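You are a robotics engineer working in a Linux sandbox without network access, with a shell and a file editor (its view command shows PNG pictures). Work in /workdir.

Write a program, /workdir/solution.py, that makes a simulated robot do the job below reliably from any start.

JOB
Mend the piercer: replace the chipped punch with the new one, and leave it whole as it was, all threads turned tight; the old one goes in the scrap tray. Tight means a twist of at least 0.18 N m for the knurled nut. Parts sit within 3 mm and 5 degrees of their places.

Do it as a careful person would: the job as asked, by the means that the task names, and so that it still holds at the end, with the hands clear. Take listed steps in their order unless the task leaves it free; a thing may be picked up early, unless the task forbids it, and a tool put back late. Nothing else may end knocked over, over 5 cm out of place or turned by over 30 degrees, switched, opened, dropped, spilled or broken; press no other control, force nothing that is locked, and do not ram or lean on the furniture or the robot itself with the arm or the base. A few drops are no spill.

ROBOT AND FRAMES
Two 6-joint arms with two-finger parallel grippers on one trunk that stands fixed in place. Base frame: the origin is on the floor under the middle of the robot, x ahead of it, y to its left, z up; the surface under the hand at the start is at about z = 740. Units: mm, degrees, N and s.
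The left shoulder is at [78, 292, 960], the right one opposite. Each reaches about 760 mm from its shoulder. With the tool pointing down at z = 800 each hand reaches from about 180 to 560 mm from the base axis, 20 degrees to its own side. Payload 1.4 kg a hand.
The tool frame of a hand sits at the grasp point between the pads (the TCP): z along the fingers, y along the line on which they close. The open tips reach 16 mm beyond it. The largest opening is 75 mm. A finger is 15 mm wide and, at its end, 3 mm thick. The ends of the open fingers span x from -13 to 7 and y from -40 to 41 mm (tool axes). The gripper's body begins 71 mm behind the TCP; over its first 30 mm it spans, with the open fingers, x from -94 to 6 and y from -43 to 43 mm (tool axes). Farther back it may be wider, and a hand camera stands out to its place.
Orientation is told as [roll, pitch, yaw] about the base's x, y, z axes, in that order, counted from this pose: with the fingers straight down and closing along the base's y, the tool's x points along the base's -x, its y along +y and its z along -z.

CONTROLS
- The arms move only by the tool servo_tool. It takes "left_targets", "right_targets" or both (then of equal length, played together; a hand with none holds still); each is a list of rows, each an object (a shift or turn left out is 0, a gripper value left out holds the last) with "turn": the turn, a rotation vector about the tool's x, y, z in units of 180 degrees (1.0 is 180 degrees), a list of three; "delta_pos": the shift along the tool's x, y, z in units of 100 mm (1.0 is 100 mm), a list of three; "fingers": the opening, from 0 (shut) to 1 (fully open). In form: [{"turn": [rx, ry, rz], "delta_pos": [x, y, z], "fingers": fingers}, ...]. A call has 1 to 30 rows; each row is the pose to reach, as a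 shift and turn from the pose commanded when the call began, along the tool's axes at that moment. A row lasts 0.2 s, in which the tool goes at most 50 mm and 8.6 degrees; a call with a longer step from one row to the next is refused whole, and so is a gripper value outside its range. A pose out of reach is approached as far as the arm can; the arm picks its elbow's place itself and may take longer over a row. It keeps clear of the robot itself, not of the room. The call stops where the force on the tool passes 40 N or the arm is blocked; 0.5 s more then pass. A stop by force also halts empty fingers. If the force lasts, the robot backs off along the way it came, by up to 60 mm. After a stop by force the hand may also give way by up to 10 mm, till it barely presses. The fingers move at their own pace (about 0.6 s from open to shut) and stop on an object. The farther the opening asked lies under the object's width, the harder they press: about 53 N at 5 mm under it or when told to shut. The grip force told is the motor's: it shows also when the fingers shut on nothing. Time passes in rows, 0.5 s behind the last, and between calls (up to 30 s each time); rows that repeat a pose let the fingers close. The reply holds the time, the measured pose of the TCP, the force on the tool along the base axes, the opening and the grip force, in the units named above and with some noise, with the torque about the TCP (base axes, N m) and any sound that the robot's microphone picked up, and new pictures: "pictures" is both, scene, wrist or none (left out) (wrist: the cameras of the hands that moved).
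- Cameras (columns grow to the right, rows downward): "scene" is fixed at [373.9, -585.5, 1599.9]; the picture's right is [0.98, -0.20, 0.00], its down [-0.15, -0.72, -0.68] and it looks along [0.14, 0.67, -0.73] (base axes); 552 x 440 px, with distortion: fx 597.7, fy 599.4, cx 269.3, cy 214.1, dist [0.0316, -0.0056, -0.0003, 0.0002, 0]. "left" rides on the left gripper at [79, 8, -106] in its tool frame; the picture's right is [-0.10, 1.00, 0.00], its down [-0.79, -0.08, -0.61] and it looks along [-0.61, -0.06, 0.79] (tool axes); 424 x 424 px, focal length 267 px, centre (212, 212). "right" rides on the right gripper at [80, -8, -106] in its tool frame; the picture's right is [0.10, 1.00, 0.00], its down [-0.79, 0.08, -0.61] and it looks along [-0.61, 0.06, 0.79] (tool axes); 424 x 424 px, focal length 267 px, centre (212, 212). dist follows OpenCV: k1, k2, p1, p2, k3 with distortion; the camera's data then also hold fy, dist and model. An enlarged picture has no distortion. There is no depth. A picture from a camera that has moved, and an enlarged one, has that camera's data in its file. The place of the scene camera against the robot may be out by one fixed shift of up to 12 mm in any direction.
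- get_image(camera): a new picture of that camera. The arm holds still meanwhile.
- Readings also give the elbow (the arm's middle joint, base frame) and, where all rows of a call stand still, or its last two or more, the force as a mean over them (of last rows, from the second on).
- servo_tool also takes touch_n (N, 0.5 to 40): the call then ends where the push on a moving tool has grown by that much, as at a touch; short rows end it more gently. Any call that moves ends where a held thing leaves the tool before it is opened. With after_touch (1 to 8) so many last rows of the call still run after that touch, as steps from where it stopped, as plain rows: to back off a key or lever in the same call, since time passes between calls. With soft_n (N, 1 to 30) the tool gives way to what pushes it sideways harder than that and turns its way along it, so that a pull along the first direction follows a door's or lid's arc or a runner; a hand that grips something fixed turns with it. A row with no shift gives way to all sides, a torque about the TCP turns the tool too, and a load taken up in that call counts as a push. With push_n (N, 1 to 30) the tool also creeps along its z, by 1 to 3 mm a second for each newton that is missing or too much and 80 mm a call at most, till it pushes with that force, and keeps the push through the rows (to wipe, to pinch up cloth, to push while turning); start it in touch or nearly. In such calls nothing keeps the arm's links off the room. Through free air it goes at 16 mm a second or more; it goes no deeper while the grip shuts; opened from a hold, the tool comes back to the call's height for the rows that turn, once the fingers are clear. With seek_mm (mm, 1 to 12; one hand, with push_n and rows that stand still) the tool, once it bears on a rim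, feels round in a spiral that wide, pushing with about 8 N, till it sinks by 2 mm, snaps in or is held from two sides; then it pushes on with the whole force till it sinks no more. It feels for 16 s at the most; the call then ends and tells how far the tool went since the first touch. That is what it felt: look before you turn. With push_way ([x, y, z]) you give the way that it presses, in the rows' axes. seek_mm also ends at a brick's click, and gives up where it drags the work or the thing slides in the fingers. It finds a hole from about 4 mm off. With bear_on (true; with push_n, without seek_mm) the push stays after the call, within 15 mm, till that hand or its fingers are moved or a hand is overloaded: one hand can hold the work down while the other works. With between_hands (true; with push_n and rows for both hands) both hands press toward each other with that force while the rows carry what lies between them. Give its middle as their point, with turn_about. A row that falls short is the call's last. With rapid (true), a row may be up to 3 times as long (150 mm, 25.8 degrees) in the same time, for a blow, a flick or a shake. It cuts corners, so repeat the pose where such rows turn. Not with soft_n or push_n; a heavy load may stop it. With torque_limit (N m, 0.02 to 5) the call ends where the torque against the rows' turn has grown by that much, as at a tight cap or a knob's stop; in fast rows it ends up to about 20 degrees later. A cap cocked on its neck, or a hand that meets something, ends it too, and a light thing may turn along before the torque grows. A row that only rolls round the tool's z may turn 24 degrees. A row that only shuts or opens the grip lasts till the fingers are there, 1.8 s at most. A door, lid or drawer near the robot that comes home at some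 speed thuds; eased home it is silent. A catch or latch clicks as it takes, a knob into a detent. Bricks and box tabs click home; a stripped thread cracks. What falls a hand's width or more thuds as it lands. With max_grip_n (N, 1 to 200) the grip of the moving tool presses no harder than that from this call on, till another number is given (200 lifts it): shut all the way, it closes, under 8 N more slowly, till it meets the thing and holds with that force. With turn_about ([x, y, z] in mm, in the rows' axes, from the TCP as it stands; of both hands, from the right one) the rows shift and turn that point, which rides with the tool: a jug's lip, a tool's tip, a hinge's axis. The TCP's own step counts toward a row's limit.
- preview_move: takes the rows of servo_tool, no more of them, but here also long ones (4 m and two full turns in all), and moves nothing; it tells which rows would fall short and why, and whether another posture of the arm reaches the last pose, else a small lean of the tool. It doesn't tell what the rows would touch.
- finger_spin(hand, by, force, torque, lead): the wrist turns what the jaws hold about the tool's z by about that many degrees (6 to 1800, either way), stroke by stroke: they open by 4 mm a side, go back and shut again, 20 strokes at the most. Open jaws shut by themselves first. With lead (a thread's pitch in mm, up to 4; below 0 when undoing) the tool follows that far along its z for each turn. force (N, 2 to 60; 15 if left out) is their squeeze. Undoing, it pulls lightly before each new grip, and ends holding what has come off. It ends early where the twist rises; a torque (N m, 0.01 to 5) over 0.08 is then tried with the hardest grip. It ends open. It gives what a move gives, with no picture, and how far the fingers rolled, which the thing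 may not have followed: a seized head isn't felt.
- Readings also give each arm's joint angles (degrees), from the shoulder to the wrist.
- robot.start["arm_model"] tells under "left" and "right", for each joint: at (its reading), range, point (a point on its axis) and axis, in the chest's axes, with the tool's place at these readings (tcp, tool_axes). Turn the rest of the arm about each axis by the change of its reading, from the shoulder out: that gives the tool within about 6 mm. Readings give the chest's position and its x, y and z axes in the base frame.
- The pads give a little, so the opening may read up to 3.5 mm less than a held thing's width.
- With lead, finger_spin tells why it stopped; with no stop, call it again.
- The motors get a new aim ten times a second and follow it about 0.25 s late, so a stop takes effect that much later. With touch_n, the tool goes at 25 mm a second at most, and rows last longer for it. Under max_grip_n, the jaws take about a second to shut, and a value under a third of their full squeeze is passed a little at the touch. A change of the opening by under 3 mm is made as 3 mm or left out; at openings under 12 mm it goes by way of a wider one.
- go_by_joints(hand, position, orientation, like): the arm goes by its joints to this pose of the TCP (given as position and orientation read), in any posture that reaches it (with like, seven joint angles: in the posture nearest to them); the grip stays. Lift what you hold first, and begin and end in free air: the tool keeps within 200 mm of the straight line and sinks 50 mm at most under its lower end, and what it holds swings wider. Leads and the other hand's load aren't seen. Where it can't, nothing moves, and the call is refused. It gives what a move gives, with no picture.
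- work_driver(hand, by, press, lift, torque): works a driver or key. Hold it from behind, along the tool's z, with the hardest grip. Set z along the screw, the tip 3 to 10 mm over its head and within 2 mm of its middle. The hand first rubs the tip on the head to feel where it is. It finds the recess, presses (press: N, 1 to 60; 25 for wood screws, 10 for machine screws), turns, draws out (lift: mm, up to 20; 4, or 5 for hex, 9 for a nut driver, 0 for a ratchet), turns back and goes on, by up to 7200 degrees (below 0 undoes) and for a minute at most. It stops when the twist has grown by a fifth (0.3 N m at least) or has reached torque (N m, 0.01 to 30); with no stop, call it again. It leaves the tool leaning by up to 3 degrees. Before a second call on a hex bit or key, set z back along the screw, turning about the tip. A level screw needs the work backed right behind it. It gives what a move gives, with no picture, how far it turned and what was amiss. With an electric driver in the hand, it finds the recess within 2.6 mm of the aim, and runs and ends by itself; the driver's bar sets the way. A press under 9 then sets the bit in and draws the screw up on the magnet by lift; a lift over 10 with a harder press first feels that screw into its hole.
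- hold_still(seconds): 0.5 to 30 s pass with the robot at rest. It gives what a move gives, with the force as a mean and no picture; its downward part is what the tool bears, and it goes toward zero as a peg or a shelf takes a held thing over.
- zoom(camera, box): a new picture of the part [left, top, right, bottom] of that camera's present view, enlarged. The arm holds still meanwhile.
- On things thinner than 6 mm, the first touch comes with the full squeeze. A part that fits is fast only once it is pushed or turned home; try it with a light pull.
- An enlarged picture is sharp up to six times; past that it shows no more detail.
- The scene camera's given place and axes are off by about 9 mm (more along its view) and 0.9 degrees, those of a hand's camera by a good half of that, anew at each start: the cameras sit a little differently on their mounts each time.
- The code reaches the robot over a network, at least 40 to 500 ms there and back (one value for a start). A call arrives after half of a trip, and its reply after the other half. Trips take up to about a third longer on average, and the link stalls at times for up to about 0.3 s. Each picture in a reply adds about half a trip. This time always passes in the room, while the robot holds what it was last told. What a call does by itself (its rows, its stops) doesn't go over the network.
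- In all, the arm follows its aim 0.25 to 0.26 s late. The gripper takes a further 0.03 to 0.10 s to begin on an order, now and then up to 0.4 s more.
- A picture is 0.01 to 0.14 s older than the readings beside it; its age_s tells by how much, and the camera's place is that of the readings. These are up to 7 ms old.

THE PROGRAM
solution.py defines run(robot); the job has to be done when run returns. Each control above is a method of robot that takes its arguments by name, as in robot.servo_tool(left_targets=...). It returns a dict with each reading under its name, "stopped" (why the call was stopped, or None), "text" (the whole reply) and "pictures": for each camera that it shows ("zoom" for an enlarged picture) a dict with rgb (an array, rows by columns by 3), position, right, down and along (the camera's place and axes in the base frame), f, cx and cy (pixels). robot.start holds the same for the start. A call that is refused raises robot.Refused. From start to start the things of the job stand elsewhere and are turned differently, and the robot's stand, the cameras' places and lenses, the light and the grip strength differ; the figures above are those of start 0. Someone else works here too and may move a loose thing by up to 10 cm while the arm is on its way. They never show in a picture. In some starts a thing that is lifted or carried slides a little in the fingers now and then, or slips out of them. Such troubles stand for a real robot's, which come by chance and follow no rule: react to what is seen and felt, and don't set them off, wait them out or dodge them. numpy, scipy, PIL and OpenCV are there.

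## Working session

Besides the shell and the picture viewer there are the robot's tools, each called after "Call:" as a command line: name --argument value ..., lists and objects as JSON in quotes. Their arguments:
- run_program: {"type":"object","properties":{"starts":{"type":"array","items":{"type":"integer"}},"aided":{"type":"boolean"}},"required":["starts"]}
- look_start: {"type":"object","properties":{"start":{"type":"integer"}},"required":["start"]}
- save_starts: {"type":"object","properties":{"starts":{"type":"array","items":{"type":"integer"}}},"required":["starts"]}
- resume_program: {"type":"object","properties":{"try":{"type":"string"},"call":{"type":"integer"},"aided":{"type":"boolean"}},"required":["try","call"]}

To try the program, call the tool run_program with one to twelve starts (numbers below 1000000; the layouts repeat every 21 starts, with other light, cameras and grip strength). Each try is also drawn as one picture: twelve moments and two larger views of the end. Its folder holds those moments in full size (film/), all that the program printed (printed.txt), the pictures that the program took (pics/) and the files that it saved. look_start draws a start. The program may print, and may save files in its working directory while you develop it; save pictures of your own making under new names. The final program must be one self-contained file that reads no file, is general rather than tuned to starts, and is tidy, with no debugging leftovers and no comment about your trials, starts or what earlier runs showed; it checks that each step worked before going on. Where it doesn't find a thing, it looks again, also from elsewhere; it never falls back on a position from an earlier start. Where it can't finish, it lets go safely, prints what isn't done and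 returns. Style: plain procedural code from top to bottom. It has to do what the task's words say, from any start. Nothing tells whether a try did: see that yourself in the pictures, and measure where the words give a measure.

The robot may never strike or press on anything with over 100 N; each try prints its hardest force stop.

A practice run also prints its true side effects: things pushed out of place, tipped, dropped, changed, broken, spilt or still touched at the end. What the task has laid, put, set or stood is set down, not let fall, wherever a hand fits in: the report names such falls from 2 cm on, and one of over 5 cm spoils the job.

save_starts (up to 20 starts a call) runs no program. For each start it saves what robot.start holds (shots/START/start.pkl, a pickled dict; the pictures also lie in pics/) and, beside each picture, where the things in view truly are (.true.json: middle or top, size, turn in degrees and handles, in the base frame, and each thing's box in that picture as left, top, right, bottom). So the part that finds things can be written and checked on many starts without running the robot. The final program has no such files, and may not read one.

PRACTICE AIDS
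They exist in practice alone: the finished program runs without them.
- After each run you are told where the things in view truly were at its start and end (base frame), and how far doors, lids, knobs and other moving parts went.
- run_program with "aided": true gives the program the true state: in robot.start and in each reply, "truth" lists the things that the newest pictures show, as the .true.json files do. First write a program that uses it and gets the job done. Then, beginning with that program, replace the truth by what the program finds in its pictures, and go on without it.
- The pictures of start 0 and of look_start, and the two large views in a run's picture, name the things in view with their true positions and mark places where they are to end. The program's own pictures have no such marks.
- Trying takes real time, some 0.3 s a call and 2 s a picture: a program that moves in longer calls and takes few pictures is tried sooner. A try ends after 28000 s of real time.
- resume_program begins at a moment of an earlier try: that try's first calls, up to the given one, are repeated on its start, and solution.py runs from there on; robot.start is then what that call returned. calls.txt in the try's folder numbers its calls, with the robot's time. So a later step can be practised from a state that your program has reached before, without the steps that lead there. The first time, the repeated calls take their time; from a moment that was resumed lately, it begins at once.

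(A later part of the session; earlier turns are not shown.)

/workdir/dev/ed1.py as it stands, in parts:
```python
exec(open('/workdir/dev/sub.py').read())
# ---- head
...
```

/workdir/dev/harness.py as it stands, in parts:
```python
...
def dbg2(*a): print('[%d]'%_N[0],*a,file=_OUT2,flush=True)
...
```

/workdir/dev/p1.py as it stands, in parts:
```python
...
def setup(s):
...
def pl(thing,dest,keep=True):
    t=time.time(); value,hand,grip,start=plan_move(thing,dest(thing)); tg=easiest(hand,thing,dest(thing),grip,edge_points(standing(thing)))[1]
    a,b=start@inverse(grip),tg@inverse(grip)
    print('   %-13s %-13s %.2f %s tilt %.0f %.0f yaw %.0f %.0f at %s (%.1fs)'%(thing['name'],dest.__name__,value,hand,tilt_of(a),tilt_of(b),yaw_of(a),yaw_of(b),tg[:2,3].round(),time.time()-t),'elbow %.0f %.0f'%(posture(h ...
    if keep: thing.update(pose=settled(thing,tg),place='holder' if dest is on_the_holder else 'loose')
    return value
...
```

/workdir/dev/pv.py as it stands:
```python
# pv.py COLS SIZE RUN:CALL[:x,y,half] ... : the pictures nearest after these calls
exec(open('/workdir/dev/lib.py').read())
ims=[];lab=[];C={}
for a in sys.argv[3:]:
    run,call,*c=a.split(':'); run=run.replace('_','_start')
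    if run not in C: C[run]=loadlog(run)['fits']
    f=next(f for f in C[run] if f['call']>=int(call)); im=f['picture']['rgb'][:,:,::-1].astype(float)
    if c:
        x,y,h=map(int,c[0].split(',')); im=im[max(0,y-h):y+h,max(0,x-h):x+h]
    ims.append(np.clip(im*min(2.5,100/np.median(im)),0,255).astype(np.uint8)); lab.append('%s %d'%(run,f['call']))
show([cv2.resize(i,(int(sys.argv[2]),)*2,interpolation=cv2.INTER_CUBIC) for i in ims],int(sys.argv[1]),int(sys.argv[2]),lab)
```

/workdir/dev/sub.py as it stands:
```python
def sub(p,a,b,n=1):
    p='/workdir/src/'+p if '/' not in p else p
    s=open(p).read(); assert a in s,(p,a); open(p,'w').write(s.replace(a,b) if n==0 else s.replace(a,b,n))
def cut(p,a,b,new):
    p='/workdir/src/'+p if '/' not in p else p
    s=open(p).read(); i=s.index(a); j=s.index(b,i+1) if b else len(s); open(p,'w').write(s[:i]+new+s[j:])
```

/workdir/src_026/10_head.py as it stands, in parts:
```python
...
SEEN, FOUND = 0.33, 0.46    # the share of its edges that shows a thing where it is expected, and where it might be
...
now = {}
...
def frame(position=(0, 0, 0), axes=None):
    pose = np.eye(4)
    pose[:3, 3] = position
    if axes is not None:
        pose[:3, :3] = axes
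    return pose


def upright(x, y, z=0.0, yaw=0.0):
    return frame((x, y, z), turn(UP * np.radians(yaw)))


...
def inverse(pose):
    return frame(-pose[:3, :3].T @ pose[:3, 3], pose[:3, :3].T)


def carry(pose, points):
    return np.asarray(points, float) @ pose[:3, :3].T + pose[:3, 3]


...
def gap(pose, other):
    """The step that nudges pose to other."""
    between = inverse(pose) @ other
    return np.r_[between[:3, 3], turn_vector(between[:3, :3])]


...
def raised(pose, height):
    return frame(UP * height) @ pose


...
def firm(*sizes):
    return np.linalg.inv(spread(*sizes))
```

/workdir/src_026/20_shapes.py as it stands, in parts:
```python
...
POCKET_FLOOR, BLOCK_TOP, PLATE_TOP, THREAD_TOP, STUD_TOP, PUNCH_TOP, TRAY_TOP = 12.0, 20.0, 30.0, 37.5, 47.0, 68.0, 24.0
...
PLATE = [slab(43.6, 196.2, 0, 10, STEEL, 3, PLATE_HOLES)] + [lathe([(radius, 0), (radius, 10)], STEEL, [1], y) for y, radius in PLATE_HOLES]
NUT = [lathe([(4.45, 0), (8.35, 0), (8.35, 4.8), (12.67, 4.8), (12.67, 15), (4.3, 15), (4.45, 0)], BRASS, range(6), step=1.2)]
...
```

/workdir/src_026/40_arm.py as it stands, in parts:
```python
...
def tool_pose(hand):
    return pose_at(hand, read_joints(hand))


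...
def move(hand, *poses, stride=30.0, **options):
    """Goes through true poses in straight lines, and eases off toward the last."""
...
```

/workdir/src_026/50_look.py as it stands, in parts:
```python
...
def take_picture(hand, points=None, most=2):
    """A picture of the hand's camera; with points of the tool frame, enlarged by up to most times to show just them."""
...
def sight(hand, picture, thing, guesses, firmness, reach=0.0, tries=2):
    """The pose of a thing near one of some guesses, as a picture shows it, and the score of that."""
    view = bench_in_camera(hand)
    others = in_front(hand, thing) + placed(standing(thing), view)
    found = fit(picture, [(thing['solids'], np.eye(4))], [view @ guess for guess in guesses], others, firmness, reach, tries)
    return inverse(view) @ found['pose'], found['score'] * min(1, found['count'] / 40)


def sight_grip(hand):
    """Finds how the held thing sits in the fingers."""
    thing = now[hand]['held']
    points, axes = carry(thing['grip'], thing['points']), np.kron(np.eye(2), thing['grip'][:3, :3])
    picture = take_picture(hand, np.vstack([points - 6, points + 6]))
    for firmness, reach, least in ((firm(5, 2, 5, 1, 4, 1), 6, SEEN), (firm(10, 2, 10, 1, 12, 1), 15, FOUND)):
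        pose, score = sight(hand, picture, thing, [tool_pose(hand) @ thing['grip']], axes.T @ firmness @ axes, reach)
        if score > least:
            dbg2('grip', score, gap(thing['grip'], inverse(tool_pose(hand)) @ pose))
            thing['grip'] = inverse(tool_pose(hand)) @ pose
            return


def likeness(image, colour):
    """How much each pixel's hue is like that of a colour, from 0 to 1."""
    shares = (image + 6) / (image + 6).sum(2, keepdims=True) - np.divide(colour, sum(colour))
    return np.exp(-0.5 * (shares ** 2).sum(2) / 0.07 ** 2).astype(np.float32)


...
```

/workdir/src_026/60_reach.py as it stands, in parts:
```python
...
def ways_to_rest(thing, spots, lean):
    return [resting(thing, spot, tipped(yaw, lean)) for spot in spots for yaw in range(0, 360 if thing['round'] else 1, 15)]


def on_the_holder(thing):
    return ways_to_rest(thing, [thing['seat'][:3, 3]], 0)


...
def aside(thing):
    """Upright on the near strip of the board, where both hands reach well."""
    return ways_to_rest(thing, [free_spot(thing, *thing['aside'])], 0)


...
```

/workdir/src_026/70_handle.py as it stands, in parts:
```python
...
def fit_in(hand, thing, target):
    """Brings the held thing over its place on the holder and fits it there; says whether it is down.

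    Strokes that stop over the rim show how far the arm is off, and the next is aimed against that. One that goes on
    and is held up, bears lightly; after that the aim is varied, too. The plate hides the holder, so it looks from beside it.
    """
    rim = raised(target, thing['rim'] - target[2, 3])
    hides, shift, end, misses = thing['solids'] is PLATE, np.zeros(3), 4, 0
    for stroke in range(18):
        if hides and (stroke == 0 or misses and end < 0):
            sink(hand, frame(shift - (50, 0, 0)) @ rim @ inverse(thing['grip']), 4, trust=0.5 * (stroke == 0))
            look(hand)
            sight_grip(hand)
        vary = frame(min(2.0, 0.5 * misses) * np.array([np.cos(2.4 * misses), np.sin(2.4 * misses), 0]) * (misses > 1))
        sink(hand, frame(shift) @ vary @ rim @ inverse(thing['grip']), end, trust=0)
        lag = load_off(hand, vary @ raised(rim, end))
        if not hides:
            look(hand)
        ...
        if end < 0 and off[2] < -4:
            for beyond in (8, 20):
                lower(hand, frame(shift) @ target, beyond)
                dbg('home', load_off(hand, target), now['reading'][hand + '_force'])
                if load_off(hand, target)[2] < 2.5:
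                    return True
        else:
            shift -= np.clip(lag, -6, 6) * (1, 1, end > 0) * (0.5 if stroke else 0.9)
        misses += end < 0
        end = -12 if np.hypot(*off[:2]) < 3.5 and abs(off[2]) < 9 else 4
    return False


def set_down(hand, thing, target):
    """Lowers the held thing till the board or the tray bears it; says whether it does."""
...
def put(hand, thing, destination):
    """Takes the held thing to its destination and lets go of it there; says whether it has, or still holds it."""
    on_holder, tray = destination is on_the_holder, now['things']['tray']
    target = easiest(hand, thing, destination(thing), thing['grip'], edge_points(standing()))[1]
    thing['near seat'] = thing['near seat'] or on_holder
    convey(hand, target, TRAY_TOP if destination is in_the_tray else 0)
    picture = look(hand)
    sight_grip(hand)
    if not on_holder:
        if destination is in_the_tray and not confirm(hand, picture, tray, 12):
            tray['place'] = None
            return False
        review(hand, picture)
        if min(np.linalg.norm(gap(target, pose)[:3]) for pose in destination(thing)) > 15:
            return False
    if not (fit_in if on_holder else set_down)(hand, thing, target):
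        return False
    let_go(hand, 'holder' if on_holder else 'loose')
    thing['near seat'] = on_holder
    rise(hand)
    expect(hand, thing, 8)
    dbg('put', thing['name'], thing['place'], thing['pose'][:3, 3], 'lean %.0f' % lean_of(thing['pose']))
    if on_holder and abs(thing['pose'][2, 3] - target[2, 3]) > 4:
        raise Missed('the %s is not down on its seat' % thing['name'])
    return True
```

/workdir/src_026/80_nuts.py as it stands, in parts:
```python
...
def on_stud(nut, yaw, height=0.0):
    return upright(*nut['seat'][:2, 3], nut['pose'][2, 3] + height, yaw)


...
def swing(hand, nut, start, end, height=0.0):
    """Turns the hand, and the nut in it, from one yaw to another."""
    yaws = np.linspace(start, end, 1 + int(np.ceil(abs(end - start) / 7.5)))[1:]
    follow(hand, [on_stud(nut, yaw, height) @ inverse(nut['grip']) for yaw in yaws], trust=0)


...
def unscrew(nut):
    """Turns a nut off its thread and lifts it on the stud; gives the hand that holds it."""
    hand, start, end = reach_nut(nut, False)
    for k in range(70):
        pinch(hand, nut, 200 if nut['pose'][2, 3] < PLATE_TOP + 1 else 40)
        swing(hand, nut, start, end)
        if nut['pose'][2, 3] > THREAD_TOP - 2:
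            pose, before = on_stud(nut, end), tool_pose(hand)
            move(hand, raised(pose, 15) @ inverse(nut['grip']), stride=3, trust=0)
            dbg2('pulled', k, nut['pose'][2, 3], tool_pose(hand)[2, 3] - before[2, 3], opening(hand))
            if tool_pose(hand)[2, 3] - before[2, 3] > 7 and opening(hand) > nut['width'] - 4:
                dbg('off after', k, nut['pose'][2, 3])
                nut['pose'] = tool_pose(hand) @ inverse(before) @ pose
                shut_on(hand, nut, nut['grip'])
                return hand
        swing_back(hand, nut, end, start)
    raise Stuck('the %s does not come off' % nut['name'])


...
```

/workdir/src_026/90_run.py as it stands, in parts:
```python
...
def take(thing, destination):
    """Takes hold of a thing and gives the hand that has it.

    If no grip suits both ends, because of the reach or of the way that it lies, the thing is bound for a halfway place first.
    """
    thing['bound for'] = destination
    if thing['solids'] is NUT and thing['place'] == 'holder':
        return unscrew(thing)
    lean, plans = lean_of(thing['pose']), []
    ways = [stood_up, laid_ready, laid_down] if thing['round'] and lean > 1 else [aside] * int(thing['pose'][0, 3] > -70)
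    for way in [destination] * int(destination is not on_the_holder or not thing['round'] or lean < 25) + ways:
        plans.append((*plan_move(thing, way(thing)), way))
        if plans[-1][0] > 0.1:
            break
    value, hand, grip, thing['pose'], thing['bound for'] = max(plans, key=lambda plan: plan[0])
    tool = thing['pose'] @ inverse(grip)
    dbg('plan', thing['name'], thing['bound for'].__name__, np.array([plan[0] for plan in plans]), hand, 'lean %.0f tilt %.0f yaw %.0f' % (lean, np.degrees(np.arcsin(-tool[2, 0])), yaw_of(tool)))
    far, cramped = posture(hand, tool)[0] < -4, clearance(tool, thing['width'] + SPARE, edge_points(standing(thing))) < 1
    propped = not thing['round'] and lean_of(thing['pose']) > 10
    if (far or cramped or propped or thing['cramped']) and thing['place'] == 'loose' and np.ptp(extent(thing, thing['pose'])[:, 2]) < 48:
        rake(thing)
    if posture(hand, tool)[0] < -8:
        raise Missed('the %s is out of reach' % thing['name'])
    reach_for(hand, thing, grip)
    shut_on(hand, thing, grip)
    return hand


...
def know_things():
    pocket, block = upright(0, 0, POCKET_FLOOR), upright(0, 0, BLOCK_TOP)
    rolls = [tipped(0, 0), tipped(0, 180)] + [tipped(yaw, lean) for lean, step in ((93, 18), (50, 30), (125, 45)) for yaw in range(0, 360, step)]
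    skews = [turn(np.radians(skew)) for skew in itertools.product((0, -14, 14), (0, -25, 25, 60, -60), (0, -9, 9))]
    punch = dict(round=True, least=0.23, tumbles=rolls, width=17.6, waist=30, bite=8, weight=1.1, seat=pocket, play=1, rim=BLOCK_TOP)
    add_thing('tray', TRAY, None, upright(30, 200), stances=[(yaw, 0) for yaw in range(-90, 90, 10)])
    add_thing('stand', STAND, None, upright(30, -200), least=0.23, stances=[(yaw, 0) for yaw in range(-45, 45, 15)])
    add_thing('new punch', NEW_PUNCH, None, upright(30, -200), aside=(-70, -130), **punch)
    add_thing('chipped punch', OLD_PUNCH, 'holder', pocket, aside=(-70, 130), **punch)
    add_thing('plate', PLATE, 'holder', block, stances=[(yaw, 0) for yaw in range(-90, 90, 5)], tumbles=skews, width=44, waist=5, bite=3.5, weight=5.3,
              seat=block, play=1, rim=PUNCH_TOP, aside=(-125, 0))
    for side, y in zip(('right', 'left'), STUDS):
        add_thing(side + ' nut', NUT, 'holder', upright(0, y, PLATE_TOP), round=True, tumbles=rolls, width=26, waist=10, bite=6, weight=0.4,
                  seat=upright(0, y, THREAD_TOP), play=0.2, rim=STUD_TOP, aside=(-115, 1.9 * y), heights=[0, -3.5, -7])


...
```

View /workdir/mine/a.png

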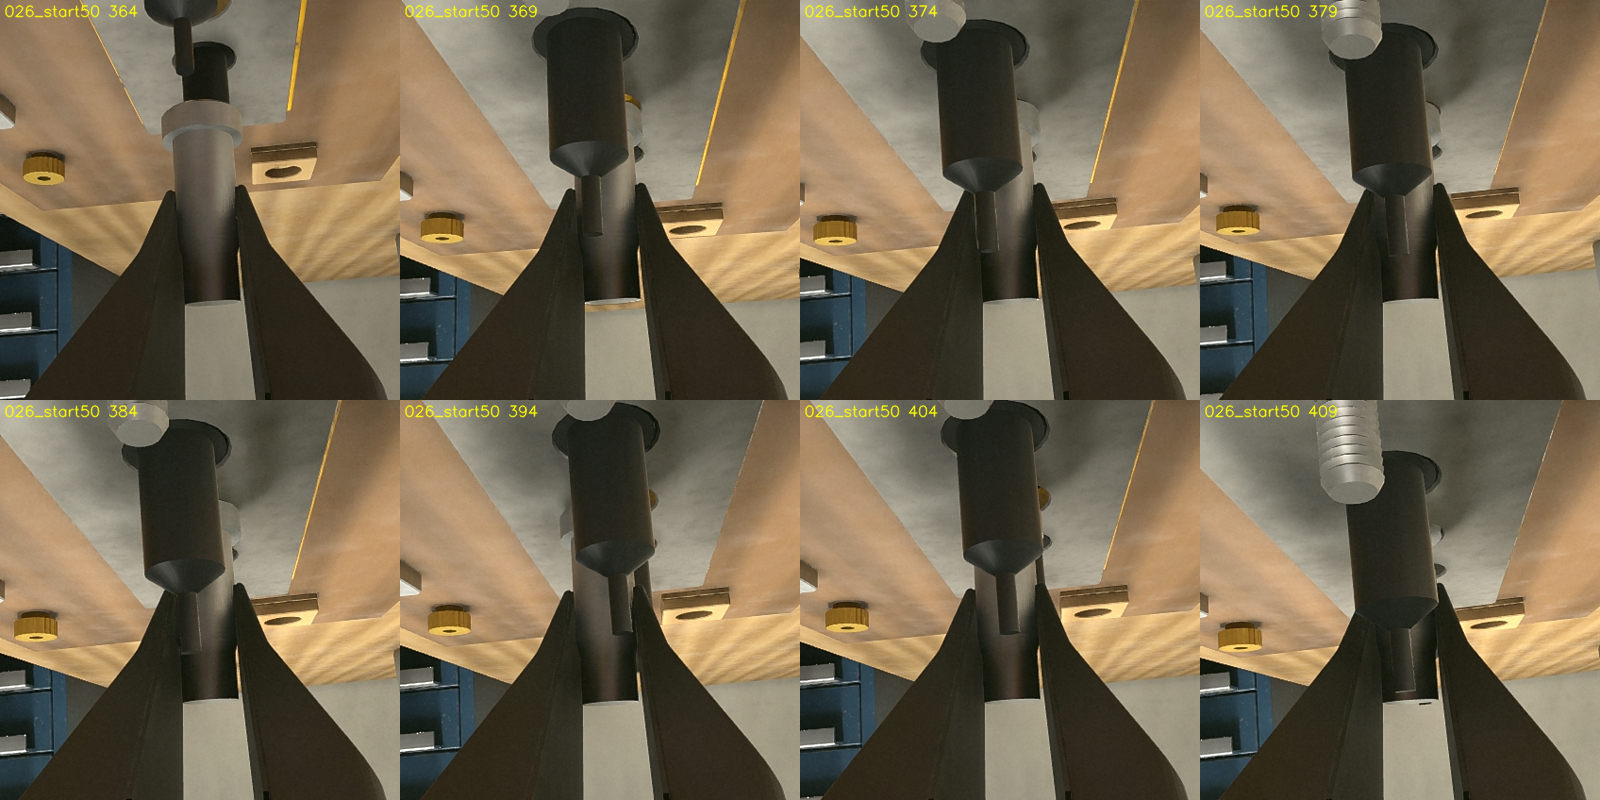

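```bash
cd /workdir && cat dev/p1.py; cat dev/e31.py; cat dev/full.py
```

```text
exec(open('/workdir/dev/lib.py').read())
import time
def setup(s):
    class R: start=pickle.load(open(f'/workdir/shots/{s}/start.pkl','rb'))
    set_up(R)
    T={t['name']:t for t in json.load(open(f'/workdir/shots/{s}/pics/000_scene.true.json'))['things']}
    h=np.r_[T['retainer plate']['centre'][:2],752]
    for hand in HANDS: now[hand]['bench']=upright(*h)
    for n,m in (('new punch','new punch'),('tray','scrap tray'),('stand','punch stand')):
        if m in T:
            c=T[m].get('centre',T[m].get('top')); now['things'][n].update(place='loose',pose=upright(c[0]-h[0],c[1]-h[1],0,T[m]['yaw']+90 if n!='new punch' else 0))
    return h
def dbg(*a): print('   ',*a)
def tilt_of(tool): return np.degrees(np.arctan2(-tool[2,0],-tool[2,2]))
def pl(thing,dest,keep=True):
    t=time.time(); value,hand,grip,start=plan_move(thing,dest(thing)); tg=easiest(hand,thing,dest(thing),grip,edge_points(standing(thing)))[1]
    a,b=start@inverse(grip),tg@inverse(grip)
    print('   %-13s %-13s %.2f %s tilt %.0f %.0f yaw %.0f %.0f at %s (%.1fs)'%(thing['name'],dest.__name__,value,hand,tilt_of(a),tilt_of(b),yaw_of(a),yaw_of(b),tg[:2,3].round(),time.time()-t),'elbow %.0f %.0f'%(posture(hand,a)[1],posture(hand,b)[1]))
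    if keep: thing.update(pose=settled(thing,tg),place='holder' if dest is on_the_holder else 'loose')
    return value
if __name__=='__main__':
  for s in map(int,sys.argv[1:]):
    print(s,setup(s)); T=now['things']
    for n in ('right nut','left nut'):
        plan_strokes(T[n]); pl(T[n],aside)
    pl(T['plate'],aside); pl(T['chipped punch'],in_the_tray); pl(T['new punch'],on_the_holder); pl(T['plate'],on_the_holder)
    for n in ('left nut','right nut'): pl(T[n],on_the_holder)
_run=run; _put=put; _HAD=set(); _RNG=[]
def put(hand,thing,destination):
    key=thing['name'],destination.__name__
    if key not in _HAD and destination in (aside,on_the_holder,in_the_tray) and _RNG[0].random()<0.7: _DROP[:]=[int(_RNG[0].integers(3,40))]
    _HAD.add(key)
    try: return _put(hand,thing,destination)
    finally: _DROP[:]=[]
def body(robot):
    _RNG.append(np.random.default_rng(int(abs(robot.start['left_position'][0])*10+abs(robot.start['right_force'][0])*1000)))
    _run(robot); state(); print('t=%.0f calls=%d'%(now['reading']['t'],_N[0]))
run=_wrap(body)
_run=run
def body(robot):
    _run(robot); state(); print('t=%.0f calls=%d'%(now['reading']['t'],_N[0]))
run=_wrap(body)
```

```bash
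cd /workdir && cat > dev/p4.py <<'E'
__name__='x'
exec(open('/workdir/dev/p1.py').read())
for s in map(int,sys.argv[1:]):
    h=setup(s); T=now['things']; t=T['new punch']
    if np.hypot(*(t['pose'][:2,3]+h[:2]))<540: continue
    T['chipped punch']['place']=None; T['plate'].update(place='loose',pose=upright(-125,0)); T['left nut'].update(place='loose',pose=upright(-115,160)); T['right nut'].update(place='loose',pose=upright(-115,-160))
    print(s,h,t['pose'][:2,3].round())
    for lim in (2,0.9,0.75):
        def d(thing): return [p for p in on_the_holder(thing) if abs(p[1,0])<lim]
        pl(t,d,False)
E
(timeout 560 python3 dev/p4.py 0 1 2 3 4 5 6 7 8 9 10 11 12 13 > /tmp/a.txt &  timeout 560 python3 dev/p4.py 14 15 16 17 18 19 20 29 33 30 > /tmp/b.txt; wait); cat /tmp/a.txt /tmp/b.txt | sed 's/new punch *d *//'
```

```text
0 [501.  70. 752.] [ 107. -244.]
   0.53 right tilt 45 45 yaw 15 90 at [0. 0.] (5.3s) elbow 94 64
   0.43 right tilt 45 45 yaw 15 -0 at [ 0. -0.] (4.9s) elbow 94 74
   0.43 right tilt 45 45 yaw 15 -0 at [ 0. -0.] (4.6s) elbow 94 74
1 [501.  20. 752.] [ 119. -158.]
   0.68 right tilt 30 30 yaw 15 75 at [0. 0.] (4.1s) elbow 59 67
   0.44 right tilt 45 45 yaw 15 -0 at [ 0. -0.] (4.0s) elbow 87 89
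   0.44 right tilt 45 45 yaw 15 -0 at [ 0. -0.] (3.8s) elbow 87 89
2 [501. -80. 752.] [  89. -228.]
   0.82 right tilt 20 20 yaw -0 60 at [ 0. -0.] (3.4s) elbow 63 76
   0.82 right tilt 20 20 yaw -0 60 at [ 0. -0.] (3.4s) elbow 63 76
   0.48 right tilt 20 20 yaw -0 45 at [0. 0.] (3.5s) elbow 63 78
3 [501.  20. 752.] [  82. -229.]
   0.72 right tilt 25 25 yaw 15 60 at [ 0. -0.] (3.9s) elbow 73 63
   0.72 right tilt 25 25 yaw 15 60 at [ 0. -0.] (3.6s) elbow 73 63
   0.51 right tilt 20 20 yaw 15 45 at [0. 0.] (3.6s) elbow 62 53
4 [501.  20. 752.] [  87. -224.]
   0.72 right tilt 25 25 yaw 15 60 at [ 0. -0.] (3.8s) elbow 71 63
   0.72 right tilt 25 25 yaw 15 60 at [ 0. -0.] (3.8s) elbow 71 63
   0.51 right tilt 20 20 yaw 15 45 at [0. 0.] (3.5s) elbow 59 53
6 [501.  20. 752.] [ 105. -211.]
   0.72 right tilt 25 25 yaw 15 60 at [ 0. -0.] (4.2s) elbow 61 63
   0.72 right tilt 25 25 yaw 15 60 at [ 0. -0.] (3.9s) elbow 61 63
   0.44 right tilt 45 45 yaw 15 -0 at [ 0. -0.] (3.7s) elbow 96 89
7 [501.  20. 752.] [ 118. -173.]
   0.68 right tilt 30 30 yaw 15 75 at [0. 0.] (4.4s) elbow 62 67
   0.44 right tilt 45 45 yaw 15 -0 at [ 0. -0.] (4.1s) elbow 89 89
   0.44 right tilt 45 45 yaw 15 -0 at [ 0. -0.] (3.7s) elbow 89 89
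9 [501.  70. 752.] [  38. -237.]
   0.53 right tilt 45 45 yaw 15 90 at [0. 0.] (3.9s) elbow 115 64
   0.43 right tilt 45 45 yaw 15 -0 at [ 0. -0.] (3.8s) elbow 115 74
   0.43 right tilt 45 45 yaw 15 -0 at [ 0. -0.] (3.5s) elbow 115 74
10 [501.  20. 752.] [  99. -200.]
   0.72 right tilt 25 25 yaw 15 60 at [ 0. -0.] (4.0s) elbow 63 63
   0.72 right tilt 25 25 yaw 15 60 at [ 0. -0.] (3.9s) elbow 63 63
   0.48 right tilt 20 20 yaw 15 45 at [0. 0.] (3.9s) elbow 49 53
11 [501.  70. 752.] [  56. -166.]
   0.61 left tilt 45 45 yaw -45 -90 at [-0.  0.] (4.7s) elbow 64 83
   0.46 left tilt 45 45 yaw -45 -0 at [ 0. -0.] (4.3s) elbow 64 109
   0.46 left tilt 45 45 yaw -45 -0 at [ 0. -0.] (3.9s) elbow 64 109
12 [501. 120. 752.] [ 113. -220.]
   0.43 right tilt 40 40 yaw 15 75 at [0. 0.] (5.7s) elbow 77 56
   0.36 right tilt 45 45 yaw 15 -0 at [ 0. -0.] (5.0s) elbow 85 53
   0.36 right tilt 45 45 yaw 15 -0 at [ 0. -0.] (4.6s) elbow 85 53
13 [501.  20. 752.] [  92. -235.]
   0.72 right tilt 25 25 yaw 15 60 at [ 0. -0.] (3.6s) elbow 69 63
   0.72 right tilt 25 25 yaw 15 60 at [ 0. -0.] (3.4s) elbow 69 63
   0.51 right tilt 20 20 yaw 15 45 at [0. 0.] (3.2s) elbow 57 53
14 [501. -30. 752.] [   5. -226.]
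   0.79 right tilt 25 25 yaw -0 60 at [ 0. -0.] (2.6s) elbow 103 75
   0.79 right tilt 25 25 yaw -0 60 at [ 0. -0.] (2.5s) elbow 103 75
   0.49 right tilt 20 20 yaw -0 45 at [0. 0.] (2.5s) elbow 96 68
16 [501.  70. 752.] [ 101. -208.]
   0.53 right tilt 45 45 yaw 15 90 at [0. 0.] (4.3s) elbow 93 64
   0.43 right tilt 45 45 yaw 15 -0 at [ 0. -0.] (4.1s) elbow 93 74
   0.43 right tilt 45 45 yaw 15 -0 at [ 0. -0.] (3.8s) elbow 93 74
17 [501.  70. 752.] [  95. -182.]
   0.53 right tilt 45 45 yaw 15 90 at [0. 0.] (4.9s) elbow 92 64
   0.43 right tilt 45 45 yaw 15 -0 at [ 0. -0.] (4.3s) elbow 92 74
   0.43 right tilt 45 45 yaw 15 -0 at [ 0. -0.] (4.0s) elbow 92 74
19 [551. 120. 752.] [   2. -187.]
   0.49 left tilt 40 40 yaw -30 -90 at [-0.  0.] (5.6s) elbow 64 61
   0.48 left tilt 45 45 yaw -30 -0 at [ 0. -0.] (4.6s) elbow 74 104
   0.48 left tilt 45 45 yaw -30 -0 at [ 0. -0.] (4.2s) elbow 74 104
33 [501. 120. 752.] [ 113. -220.]
   0.43 right tilt 40 40 yaw 15 75 at [0. 0.] (5.8s) elbow 77 56
   0.36 right tilt 45 45 yaw 15 -0 at [ 0. -0.] (5.1s) elbow 85 53
   0.36 right tilt 45 45 yaw 15 -0 at [ 0. -0.] (4.7s) elbow 85 53
30 [501.  70. 752.] [  38. -237.]
   0.53 right tilt 45 45 yaw 15 90 at [0. 0.] (4.4s) elbow 115 64
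   0.43 right tilt 45 45 yaw 15 -0 at [ 0. -0.] (3.9s) elbow 115 74
   0.43 right tilt 45 45 yaw 15 -0 at [ 0. -0.] (3.6s) elbow 115 74
```

```bash
cd /workdir && cat > dev/p4.py <<'E'
__name__='x'
exec(open('/workdir/dev/p1.py').read())
def d(thing): return [p for p in on_the_holder(thing) if abs(p[1,0])<0.9]
for s in map(int,sys.argv[1:]):
  for spot in ((-70,-130),(-20,-160),(-60,-170)):
    h=setup(s); T=now['things']; t=T['new punch']; t['aside']=spot
    T['chipped punch']['place']=None; T['plate'].update(place='loose',pose=upright(-125,0)); T['left nut'].update(place='loose',pose=upright(-115,160)); T['right nut'].update(place='loose',pose=upright(-115,-160))
    print(s,h,t['pose'][:2,3].round(),spot)
    pl(t,aside); pl(t,d)
E
(timeout 560 python3 dev/p4.py 0 1 7 9  > /tmp/a.txt &  timeout 560 python3 dev/p4.py 11 12 19 16 > /tmp/b.txt; wait); cat /tmp/a.txt /tmp/b.txt | sed 's/new punch *//'
```

```text
0 [501.  70. 752.] [ 107. -244.] (-70, -130)
   aside         0.82 right tilt 35 35 yaw 15 30 at [ -55. -160.] (3.8s) elbow 79 119
   d             0.78 left tilt 25 25 yaw -45 -60 at [0. 0.] (2.4s) elbow 65 82
0 [501.  70. 752.] [ 107. -244.] (-20, -160)
   aside         0.82 right tilt 35 35 yaw 15 30 at [ -35. -160.] (3.8s) elbow 79 114
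   d             0.73 left tilt 25 25 yaw -45 -60 at [0. 0.] (2.8s) elbow 57 82
0 [501.  70. 752.] [ 107. -244.] (-60, -170)
   aside         0.82 right tilt 35 35 yaw 15 30 at [ -55. -170.] (3.6s) elbow 79 120
   d             0.77 left tilt 25 25 yaw -45 -60 at [0. 0.] (2.4s) elbow 61 82
1 [501.  20. 752.] [ 119. -158.] (-70, -130)
   aside         0.78 right tilt 40 40 yaw 15 30 at [ -55. -160.] (3.7s) elbow 79 130
   d             0.72 right tilt 25 25 yaw 30 60 at [ 0. -0.] (2.3s) elbow 112 63
1 [501.  20. 752.] [ 119. -158.] (-20, -160)
   aside         0.78 right tilt 40 40 yaw 15 15 at [ -35. -160.] (3.3s) elbow 79 126
   d             0.72 right tilt 25 25 yaw 15 60 at [ 0. -0.] (2.3s) elbow 107 63
1 [501.  20. 752.] [ 119. -158.] (-60, -170)
   aside         0.78 right tilt 40 40 yaw 15 15 at [ -55. -170.] (3.1s) elbow 79 131
   d             0.72 right tilt 25 25 yaw 15 60 at [ 0. -0.] (2.2s) elbow 113 63
7 [501.  20. 752.] [ 118. -173.] (-70, -130)
   aside         0.78 right tilt 35 35 yaw 15 30 at [ -55. -160.] (3.3s) elbow 72 125
   d             0.72 right tilt 25 25 yaw 30 60 at [ 0. -0.] (1.9s) elbow 112 63
7 [501.  20. 752.] [ 118. -173.] (-20, -160)
   aside         0.78 right tilt 40 40 yaw 15 15 at [ -35. -160.] (3.0s) elbow 81 126
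   d             0.72 right tilt 25 25 yaw 15 60 at [ 0. -0.] (2.0s) elbow 107 63
7 [501.  20. 752.] [ 118. -173.] (-60, -170)
   aside         0.78 right tilt 40 40 yaw 15 15 at [ -55. -170.] (2.9s) elbow 81 131
   d             0.72 right tilt 25 25 yaw 15 60 at [ 0. -0.] (1.9s) elbow 113 63
9 [501.  70. 752.] [  38. -237.] (-70, -130)
   aside         0.92 right tilt 20 20 yaw 15 30 at [ -55. -160.] (2.1s) elbow 78 99
   d             0.78 left tilt 25 25 yaw -45 -60 at [0. 0.] (1.8s) elbow 65 82
9 [501.  70. 752.] [  38. -237.] (-20, -160)
   aside         0.92 right tilt 20 20 yaw 15 30 at [ -35. -160.] (2.1s) elbow 78 93
   d             0.72 left tilt 25 25 yaw -45 -60 at [0. 0.] (2.7s) elbow 57 82
9 [501.  70. 752.] [  38. -237.] (-60, -170)
   aside         0.92 right tilt 20 20 yaw 15 30 at [ -55. -170.] (2.7s) elbow 78 100
   d             0.77 left tilt 25 25 yaw -45 -60 at [0. 0.] (2.3s) elbow 61 82
11 [501.  70. 752.] [  56. -166.] (-70, -130)
   aside         0.85 right tilt 30 30 yaw 15 30 at [ -55. -160.] (3.2s) elbow 80 113
   d             0.78 left tilt 25 25 yaw -45 -60 at [0. 0.] (2.4s) elbow 65 82
11 [501.  70. 752.] [  56. -166.] (-20, -160)
   aside         0.85 right tilt 30 30 yaw 15 30 at [ -35. -160.] (3.3s) elbow 80 108
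   d             0.72 left tilt 25 25 yaw -45 -60 at [0. 0.] (2.9s) elbow 57 82
11 [501.  70. 752.] [  56. -166.] (-60, -170)
   aside         0.85 right tilt 30 30 yaw 15 30 at [ -55. -170.] (3.2s) elbow 80 114
   d             0.77 left tilt 25 25 yaw -45 -60 at [0. 0.] (2.6s) elbow 61 82
12 [501. 120. 752.] [ 113. -220.] (-70, -130)
   aside         0.76 right tilt 40 40 yaw 15 30 at [ -55. -160.] (3.9s) elbow 77 118
   d             0.84 left tilt 20 20 yaw -45 -60 at [0. 0.] (1.7s) elbow 71 82
12 [501. 120. 752.] [ 113. -220.] (-20, -160)
   aside         0.76 right tilt 40 40 yaw 15 30 at [ -35. -160.] (3.4s) elbow 77 113
   d             0.81 left tilt 20 20 yaw -45 -60 at [0. 0.] (1.8s) elbow 63 82
12 [501. 120. 752.] [ 113. -220.] (-60, -170)
   aside         0.76 right tilt 40 40 yaw 15 30 at [ -55. -170.] (3.3s) elbow 77 119
   d             0.84 left tilt 20 20 yaw -45 -60 at [0. 0.] (1.4s) elbow 67 82
19 [551. 120. 752.] [   2. -187.] (-70, -130)
   aside         0.83 right tilt 30 30 yaw 30 30 at [ -55. -160.] (2.7s) elbow 77 91
   d             0.72 left tilt 25 25 yaw -45 -60 at [0. 0.] (2.7s) elbow 63 69
19 [551. 120. 752.] [   2. -187.] (-20, -160)
   aside         0.83 right tilt 30 30 yaw 30 30 at [ -35. -160.] (2.7s) elbow 77 85
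   d             0.58 left tilt 25 25 yaw -30 -60 at [0. 0.] (2.7s) elbow 53 69
19 [551. 120. 752.] [   2. -187.] (-60, -170)
   aside         0.83 right tilt 30 30 yaw 30 30 at [ -55. -170.] (2.3s) elbow 77 93
   d             0.72 left tilt 25 25 yaw -45 -60 at [0. 0.] (2.3s) elbow 59 69
16 [501.  70. 752.] [ 101. -208.] (-70, -130)
   aside         0.81 right tilt 35 35 yaw 15 30 at [ -55. -160.] (2.3s) elbow 78 119
   d             0.78 left tilt 25 25 yaw -45 -60 at [0. 0.] (1.8s) elbow 65 82
16 [501.  70. 752.] [ 101. -208.] (-20, -160)
   aside         0.81 right tilt 35 35 yaw 15 30 at [ -25. -160.] (2.4s) elbow 78 112
   d             0.58 left tilt 25 25 yaw -45 -60 at [0. 0.] (2.5s) elbow 53 82
16 [501.  70. 752.] [ 101. -208.] (-60, -170)
   aside         0.81 right tilt 35 35 yaw 15 30 at [ -55. -170.] (2.9s) elbow 78 120
   d             0.77 left tilt 25 25 yaw -45 -60 at [0. 0.] (2.4s) elbow 61 82
```

```bash
cd /workdir && cat > /tmp/ed.py <<'E'
exec(open('/workdir/dev/sub.py').read())
cut('50_look.py','def sight_grip(hand):','def likeness','''def sight_grip(hand):
    """Finds how the held thing sits in the fingers; it may have slid down in them."""
    thing, up = now[hand]['held'], tool_pose(hand)[2, :3]
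    grips = [frame(-slide * up) @ thing['grip'] for slide in (0, 8, 16, 24)]
    points, axes = np.vstack([carry(grip, thing['points']) for grip in grips[:3]]), np.kron(np.eye(2), thing['grip'][:3, :3])
    picture = take_picture(hand, np.vstack([points - 6, points + 6]))
    guesses = [tool_pose(hand) @ grip for grip in grips]
    pose, score = sight(hand, picture, thing, guesses[:1], axes.T @ firm(5, 2, 5, 1, 4, 1) @ axes, 6)
    if score < 0.6:
        slid, better = sight(hand, picture, thing, guesses, axes.T @ firm(9, 3, 9, 2, 10, 2) @ axes, 10, 6)
        pose, score = (slid, better) if better > max(FOUND, score + 0.15) else (pose, score)
    dbg2('grip', score, gap(thing['grip'], inverse(tool_pose(hand)) @ pose))
    if score > SEEN:
        thing['grip'] = inverse(tool_pose(hand)) @ pose


''')
sub('60_reach.py','''    return ways_to_rest(thing, [thing['seat'][:3, 3]], 0)
''','''    """At its seat; a punch not with the hand facing along the holder, as the thin ones would hide it."""
    poses = ways_to_rest(thing, [thing['seat'][:3, 3]], 0)
    return [pose for pose in poses if thing['solids'] is NUT or abs(pose[1, 0]) < 0.9]
''')
sub('80_nuts.py','''        swing(hand, nut, start, end)
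        if nut['pose'][2, 3] > THREAD_TOP - 2:
            pose, before = on_stud(nut, end), tool_pose(hand)
            move(hand, raised(pose, 15) @ inverse(nut['grip']), stride=3, trust=0)
''','''        held = inverse(tool_pose(hand)) @ nut['pose']
        swing(hand, nut, start, end)
        if nut['pose'][2, 3] > THREAD_TOP - 2:
            before = tool_pose(hand)
            move(hand, raised(before, 17), stride=3, trust=0)
''')
sub('80_nuts.py','''before[2, 3] > 7 and''','''before[2, 3] > 6 and''')
sub('80_nuts.py','''                nut['pose'] = tool_pose(hand) @ inverse(before) @ pose
''','''                nut['pose'] = tool_pose(hand) @ held
''')
sub('90_run.py','''    ways = [stood_up, laid_ready, laid_down] if thing['round'] and lean > 1 else [aside] * int(thing['pose'][0, 3] > -70)
''','''    remote = np.linalg.norm(gap(aside(thing)[0], thing['pose'])[:3]) > 40
    ways = [stood_up, laid_ready, laid_down] if thing['round'] and lean > 1 else [aside] * int(remote)
''')
sub('90_run.py','''        if plans[-1][0] > 0.1:''','''        if plans[-1][0] > (0.55 if way is on_the_holder and lean < 1 else 0.1):''')
sub('90_run.py','aside=(-70, -130)','aside=(-55, -160)')
sub('90_run.py','aside=(-70, 130)','aside=(-55, 160)')
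E
python3 /tmp/ed.py; grep -h "plan plate on_the\|nut on_the" runs/026_*/log.txt | awk '{print $5,$6,$7,$8,$9,$10}' | sort | awk '{printf "%s | ", $0}'; cat dev/p1.py | tail -8 >/dev/null; timeout 500 python3 dev/p1.py 19 18 12 2 | cut -c1-130
```

```text
left nut on_the_holder [0.86] left lean | left nut on_the_holder [0.88] left lean | left nut on_the_holder [0.89] left lean | left nut on_the_holder [0.92] left lean | left nut on_the_holder [0.93] left lean | left nut on_the_holder [0.93] left lean | left nut on_the_holder [0.94] left lean | left nut on_the_holder [0.95] left lean | left nut on_the_holder [0.95] left lean | left nut on_the_holder [0.95] left lean | left nut on_the_holder [0.96] left lean | left nut on_the_holder [0.97] left lean | left nut on_the_holder [0.98] left lean | plate on_the_holder [-0.78] left lean 0 | plate on_the_holder [0.61] left lean 0 | plate on_the_holder [0.62] right lean 0 | plate on_the_holder [0.65] left lean 0 | plate on_the_holder [0.65] left lean 0 | plate on_the_holder [0.66] left lean 0 | plate on_the_holder [0.67] left lean 0 | plate on_the_holder [0.67] left lean 0 | plate on_the_holder [0.67] left lean 0 | plate on_the_holder [0.67] right lean 0 | plate on_the_holder [0.73] left lean 0 | plate on_the_holder [0.74] left lean 0 | plate on_the_holder [0.7] right lean 0 | right nut on_the_holder [0.86] right lean | right nut on_the_holder [0.87] right lean | right nut on_the_holder [0.88] right lean | right nut on_the_holder [0.89] right lean | right nut on_the_holder [0.89] right lean | right nut on_the_holder [0.89] right lean | right nut on_the_holder [0.91] right lean | right nut on_the_holder [0.92] right lean | right nut on_the_holder [0.94] right lean | right nut on_the_holder [0.95] right lean | right nut on_the_holder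 [0.9] right lean | 19 [551. 120. 752.]
    strokes right 40 -6 74 [57, 57]
   right nut     aside         0.79 left tilt 35 35 yaw -15 -45 at [-115. -160.] (2.9s) elbow 79 100
    strokes left 10 -101 79 [52, 52]
   left nut      aside         0.90 left tilt 20 20 yaw -15 -0 at [-115.  160.] (2.2s) elbow 76 119
   plate         aside         0.51 left tilt 35 35 yaw -90 -90 at [-125.    0.] (1.0s) elbow 59 108
   chipped punch in_the_tray   0.72 left tilt 25 25 yaw -60 -0 at [ 30. 205.] (3.1s) elbow 69 77
   new punch     on_the_holder 0.48 left tilt 45 45 yaw -30 -0 at [ 0. -0.] (4.3s) elbow 74 104
   plate         on_the_holder 0.51 left tilt 35 35 yaw -90 -90 at [0. 0.] (0.2s) elbow 108 59
   left nut      on_the_holder 0.89 left tilt 20 20 yaw -0 -15 at [-0. 84.] (1.8s) elbow 119 75
   right nut     on_the_holder 0.79 left tilt 35 35 yaw -45 -15 at [ -0. -84.] (2.5s) elbow 100 79
18 [501.  20. 752.]
    strokes right 10 -62 118 [52, 52]
   right nut     aside         0.90 right tilt 20 20 yaw 30 30 at [-115. -160.] (1.9s) elbow 76 122
    strokes left 10 -114 66 [62, 62]
   left nut      aside         0.92 left tilt 20 20 yaw -30 -15 at [-115.  160.] (2.0s) elbow 83 126
   plate         aside         0.63 left tilt 30 30 yaw -90 -90 at [-125.    0.] (0.8s) elbow 67 109
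   chipped punch in_the_tray   0.44 right tilt 45 45 yaw -0 45 at [117. -12.] (5.8s) elbow 89 60
   new punch     on_the_holder 0.72 right tilt 25 25 yaw 15 60 at [ 0. -0.] (2.4s) elbow 105 63
   plate         on_the_holder 0.63 left tilt 30 30 yaw -90 -90 at [0. 0.] (0.2s) elbow 109 67
   left nut      on_the_holder 0.92 left tilt 20 20 yaw -15 -30 at [ 0. 84.] (1.3s) elbow 126 82
   right nut     on_the_holder 0.90 right tilt 20 20 yaw 30 30 at [  0. -84.] (1.0s) elbow 122 75
12 [501. 120. 752.]
    strokes left 20 -111 49 [47, 47]
   right nut     aside         0.86 left tilt 25 25 yaw -45 -45 at [-115. -160.] (1.4s) elbow 79 97
    strokes left 10 -102 78 [77, 77]
   left nut      aside         0.97 left tilt 10 10 yaw -15 -0 at [-115.  160.] (2.7s) elbow 77 120
   plate         aside         0.74 left tilt 10 10 yaw -90 -90 at [-125.    0.] (1.0s) elbow 67 109
   chipped punch in_the_tray   0.84 left tilt 20 20 yaw -60 -0 at [ 30. 205.] (2.4s) elbow 82 88
   new punch     on_the_holder 0.36 right tilt 45 45 yaw 15 -0 at [ 0. -0.] (4.6s) elbow 85 53
   plate         on_the_holder 0.74 left tilt 10 10 yaw -90 -90 at [0. 0.] (0.2s) elbow 109 67
   left nut      on_the_holder 0.97 left tilt 10 10 yaw -0 -15 at [-0. 84.] (2.3s) elbow 120 77
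   right nut     on_the_holder 0.85 left tilt 25 25 yaw -45 -45 at [  0. -84.] (1.0s) elbow 97 78
2 [501. -80. 752.]
    strokes right 10 -73 107 [72, 72]
   right nut     aside         0.96 right tilt 15 15 yaw 15 15 at [-115. -160.] (3.0s) elbow 82 125
    strokes left 30 -94 16 [59, 67]
   left nut      aside         0.86 left tilt 30 30 yaw -30 -30 at [-115.  160.] (1.2s) elbow 82 126
   plate         aside         0.69 right tilt 15 15 yaw 90 90 at [-125.    0.] (0.8s) elbow 64 107
   chipped punch in_the_tray   0.60 right tilt 45 45 yaw 90 45 at [ 30. 205.] (4.0s) elbow 84 65
   new punch     on_the_holder 0.82 right tilt 20 20 yaw -0 60 at [ 0. -0.] (3.2s) elbow 63 76
   plate         on_the_holder 0.69 right tilt 15 15 yaw 90 90 at [0. 0.] (0.2s) elbow 107 64
   left nut      on_the_holder 0.86 left tilt 30 30 yaw -30 -30 at [ 0. 84.] (1.0s) elbow 126 81
   right nut     on_the_holder 0.96 right tilt 15 15 yaw 15 15 at [  0. -84.] (2.4s) elbow 125 82
```

```bash
cd /workdir && cat > /tmp/ed.py <<'E'
exec(open('/workdir/dev/sub.py').read())
sub('70_handle.py','''    hides, shift, end, misses = thing['solids'] is PLATE, np.zeros(3), 4, 0
    for stroke in range(18):
''','''    hides, shift, end, misses, snags = thing['solids'] is PLATE, np.zeros(3), 4, 0, 0
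    for stroke in range(14):
''')
sub('70_handle.py','''        misses += end < 0
        end = -12''','''        misses, snags = misses + (end < 0), snags + (end > 0 and off[2] > 9)
        if snags > 2:
            break
        end = -12''')
sub('70_handle.py','''    if not (fit_in if on_holder else set_down)(hand, thing, target):
        return False
''','''        if not set_down(hand, thing, target):
            return False
    elif not fit_in(hand, thing, target):
        thing['bound for'] = aside
        return False
''')
sub('70_handle.py','''says whether it has, or still holds it."""''','''says whether it has, or still holds it.

    A thing that does not go onto its seat is then bound aside, for a new grip.
    """''')
E
python3 /tmp/ed.py; awk -F'[][ ]' '$2>=555 && $2<=700' runs/026_start54/log.txt | cut -c1-170 | head -60
```

```text
[558 t1012 w1554] stroke new punch 4 lag [ 2.3  -6.31 14.7 ] off [ 2.83 -7.33 18.85] F [-0.9, -5.5, 13.5]
[563 t1018 w1566] stroke new punch 4 lag [ 3.36 -4.12 14.8 ] off [ 3.55 -4.91 18.75] F [-0.2, -5.3, 13.0]
[568 t1024 w1578] stroke new punch 4 lag [ 4.53  0.01 14.23] off [ 4.38 -1.05 18.21] F [-0.7, -5.6, 12.4]
[569 t1024 w1585] STOPPED servo_tool stopped in row 15 (right hand): the held thing left the tool; the commanded pose is now the measured one
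[569 t1029 w1585] MISSED the new punch has slipped
[575 t1041 w1594] on seat? new punch 0.15 [-1.46 -1.33  9.91]
[577 t1044 w1598] search new punch 0.04 from [-25.53 140.13  12.  ] at [ -6.76 134.87  -4.94] lean 89
[579 t1047 w1601] search new punch 0.08 from [ 14.03 140.82  12.  ] at [ 38.87 144.02  -2.15] lean 95
[581 t1050 w1605] search new punch 0.04 from [-12.73 -32.49  32.  ] at [  4.52 -18.56  18.94] lean 98
[583 t1053 w1609] search new punch 0.0 from [-10.42 134.29  12.  ] at [-35.5  152.61  -2.37] lean 103
[585 t1056 w1612] search new punch 0.17 from [ 2.49  8.17 11.1 ] at [ 1.57 28.49 11.74] lean 147
[588 t1061 w1616] on seat? new punch 0.11 [-0.85 -0.83 12.1 ]
[590 t1063 w1620] search new punch 0.03 from [ 10.65 139.52  12.  ] at [ 35.12 142.94  -3.15] lean 91
[592 t1066 w1624] search new punch 0.05 from [ 26.02 134.51  12.  ] at [-16.68 141.69   6.41] lean 131
[594 t1069 w1627] search new punch 0.06 from [ 48.64 140.09  12.  ] at [ 72.61 144.53  -3.74] lean 85
[596 t1072 w1631] search new punch 0.21 from [ -0.56 -79.08  32.  ] at [  6.49 -47.57  28.32] lean 108
[598 t1075 w1634] search new punch 0.0 from [ 2.21  8.64 11.1 ] at [ 3.7   5.4  14.36] lean 93
[601 t1080 w1639] on seat? new punch 0.14 [-0.83 -0.46  9.81]
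[603 t1082 w1642] search new punch 0.09 from [ 31.11 -52.34  32.  ] at [ 22.64 -24.93  22.54] lean 101
[605 t1085 w1646] search new punch 0.23 from [  0.95 -84.03  32.  ] at [  0.64 -36.29  39.75] lean 5
[607 t1088 w1650] search new punch 0.04 from [ 48.97 -81.27  12.  ] at [ 31.08 -50.77  15.59] lean 58
[609 t1091 w1653] search new punch 0.0 from [ 38.37 -24.19  12.  ] at [32.27 -5.88  4.27] lean 91
[611 t1094 w1657] search new punch 0.03 from [ 1.31  7.76 11.1 ] at [ 7.98 19.49 16.19] lean 97
[614 t1099 w1661] on seat? new punch 0.09 [ 0.16 -0.05 13.03]
[616 t1102 w1665] search new punch 0.17 from [-30.79 -62.03  32.  ] at [-25.78 -18.8   54.63] lean 49
[618 t1105 w1669] search new punch 0.03 from [-33.21 -15.01  32.  ] at [-29.09   4.54  27.18] lean 86
[620 t1108 w1672] search new punch 0.0 from [-32.35 141.7   12.  ] at [-12.72 135.84   0.07] lean 89
[622 t1110 w1675] search new punch 0.19 from [-32.12  22.31  32.  ] at [-30.52  46.55  45.35] lean 56
[624 t1113 w1679] search new punch 0.06 from [ 2.99  8.19 11.1 ] at [15.82 -0.5  22.73] lean 89
[627 t1119 w1684] on seat? new punch 0.07 [-0.31 -1.66 11.43]
[629 t1121 w1688] search new punch 0.13 from [-1.38 28.48 32.  ] at [-17.63  41.17  45.4 ] lean 44
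[631 t1124 w1692] search new punch 0.0 from [-236.98 -177.63    0.  ] at [-237.67 -142.51  -27.93] lean 85
[633 t1128 w1698] search new punch 0.06 from [ -8.22 -82.89  32.  ] at [ -7.91 -39.53  15.43] lean 92
[635 t1131 w1701] search new punch 0.23 from [214.26 -27.88   0.  ] at [178.54  -8.85  35.22] lean 44
[637 t1134 w1705] search new punch 0.0 from [ 2.68  9.34 11.1 ] at [ 7.02 15.24 11.54] lean 93
[637 t1134 w1721] plan new punch laid_ready [-2.83 -0.59 -0.59] left lean 44 tilt 45 yaw 4
[640 t1154 w1733] MISSED the new punch is not where it was
[643 t1158 w1737] on seat? new punch 0.22 [ 0.75  1.18 11.94]
[645 t1160 w1740] search new punch 0.2 from [ 225.89 -136.42    0.  ] at [ 214.69 -113.75   23.05] lean 52
[647 t1163 w1747] search new punch 0.16 from [ 221.96 -100.07    0.  ] at [200.17 -63.5    6.06] lean 49
[649 t1166 w1750] search new punch 0.1 from [  4.93 -87.86  32.  ] at [  0.55 -36.52  39.47] lean 3
[651 t1169 w1754] search new punch 0.14 from [220.86 -60.81   0.  ] at [195.1  -35.78   7.29] lean 47
[653 t1172 w1758] search new punch 0.18 from [181.09  -7.15 -12.  ] at [191.73  -9.84   6.87] lean 86
[656 t1177 w1762] on seat? new punch 0.1 [-0.99 -0.12  9.35]
[658 t1179 w1767] search new punch 0.21 from [222.31 -99.09   0.  ] at [222.44 -72.29  13.72] lean 89
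[660 t1182 w1772] search new punch 0.17 from [230.33 -48.11   0.  ] at [223.2  -23.32  11.28] lean 94
[662 t1186 w1776] search new punch 0.19 from [ 224.12 -134.72   -0.  ] at [ 201.94 -107.68   29.14] lean 48
[664 t1189 w1780] search new punch 0.0 from [ 29.4  -42.95  32.  ] at [ 27.58 -24.47   3.77] lean 119
[666 t1192 w1783] search new punch 0.18 from [179.32  -8.4  -12.  ] at [181.26   0.63  12.87] lean 48
[669 t1197 w1787] on seat? new punch 0.07 [-0.02  0.07 11.92]
[671 t1199 w1791] search new punch 0.08 from [ 14.13 141.8   12.  ] at [ 38.14 145.47  -0.92] lean 95
[673 t1202 w1794] search new punch 0.07 from [ 50.66 138.92  12.  ] at [ 76.09 143.86  -0.14] lean 93
[675 t1205 w1799] search new punch 0.06 from [  6.36 137.43   0.  ] at [  9.56 142.33  -2.14] lean 89
[677 t1208 w1803] search new punch 0.21 from [-10.06 -36.61  32.  ] at [ -6.94 -25.77  44.69] lean 43
[679 t1211 w1807] search new punch 0.08 from [175.4   -6.15 -12.  ] at [191.58 -14.04 -19.11] lean 103
[683 t1221 w1813] on seat? new punch 0.14 [ 0.97 -0.8   9.68]
[685 t1223 w1817] search new punch 0.27 from [176.45 220.77   0.  ] at [162.95 209.14  32.81] lean 48
[687 t1226 w1822] search new punch 0.12 from [190.77 -15.05   0.  ] at [174.58  -2.34   1.49] lean 50
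[689 t1229 w1826] search new punch 0.14 from [197.71 -57.75   0.  ] at [183.46 -45.23  13.8 ] lean 50
[691 t1232 w1830] search new punch 0.22 from [177.95 269.54   0.  ] at [183.02 255.53  16.6 ] lean 128
```

```bash
cd /workdir && python3 dev/pv.py 4 400 026_54:560 026_54:565 026_54:570 026_54:578 026_54:590 026_54:625 026_54:635 026_54:645
```

```text
(no output)
```

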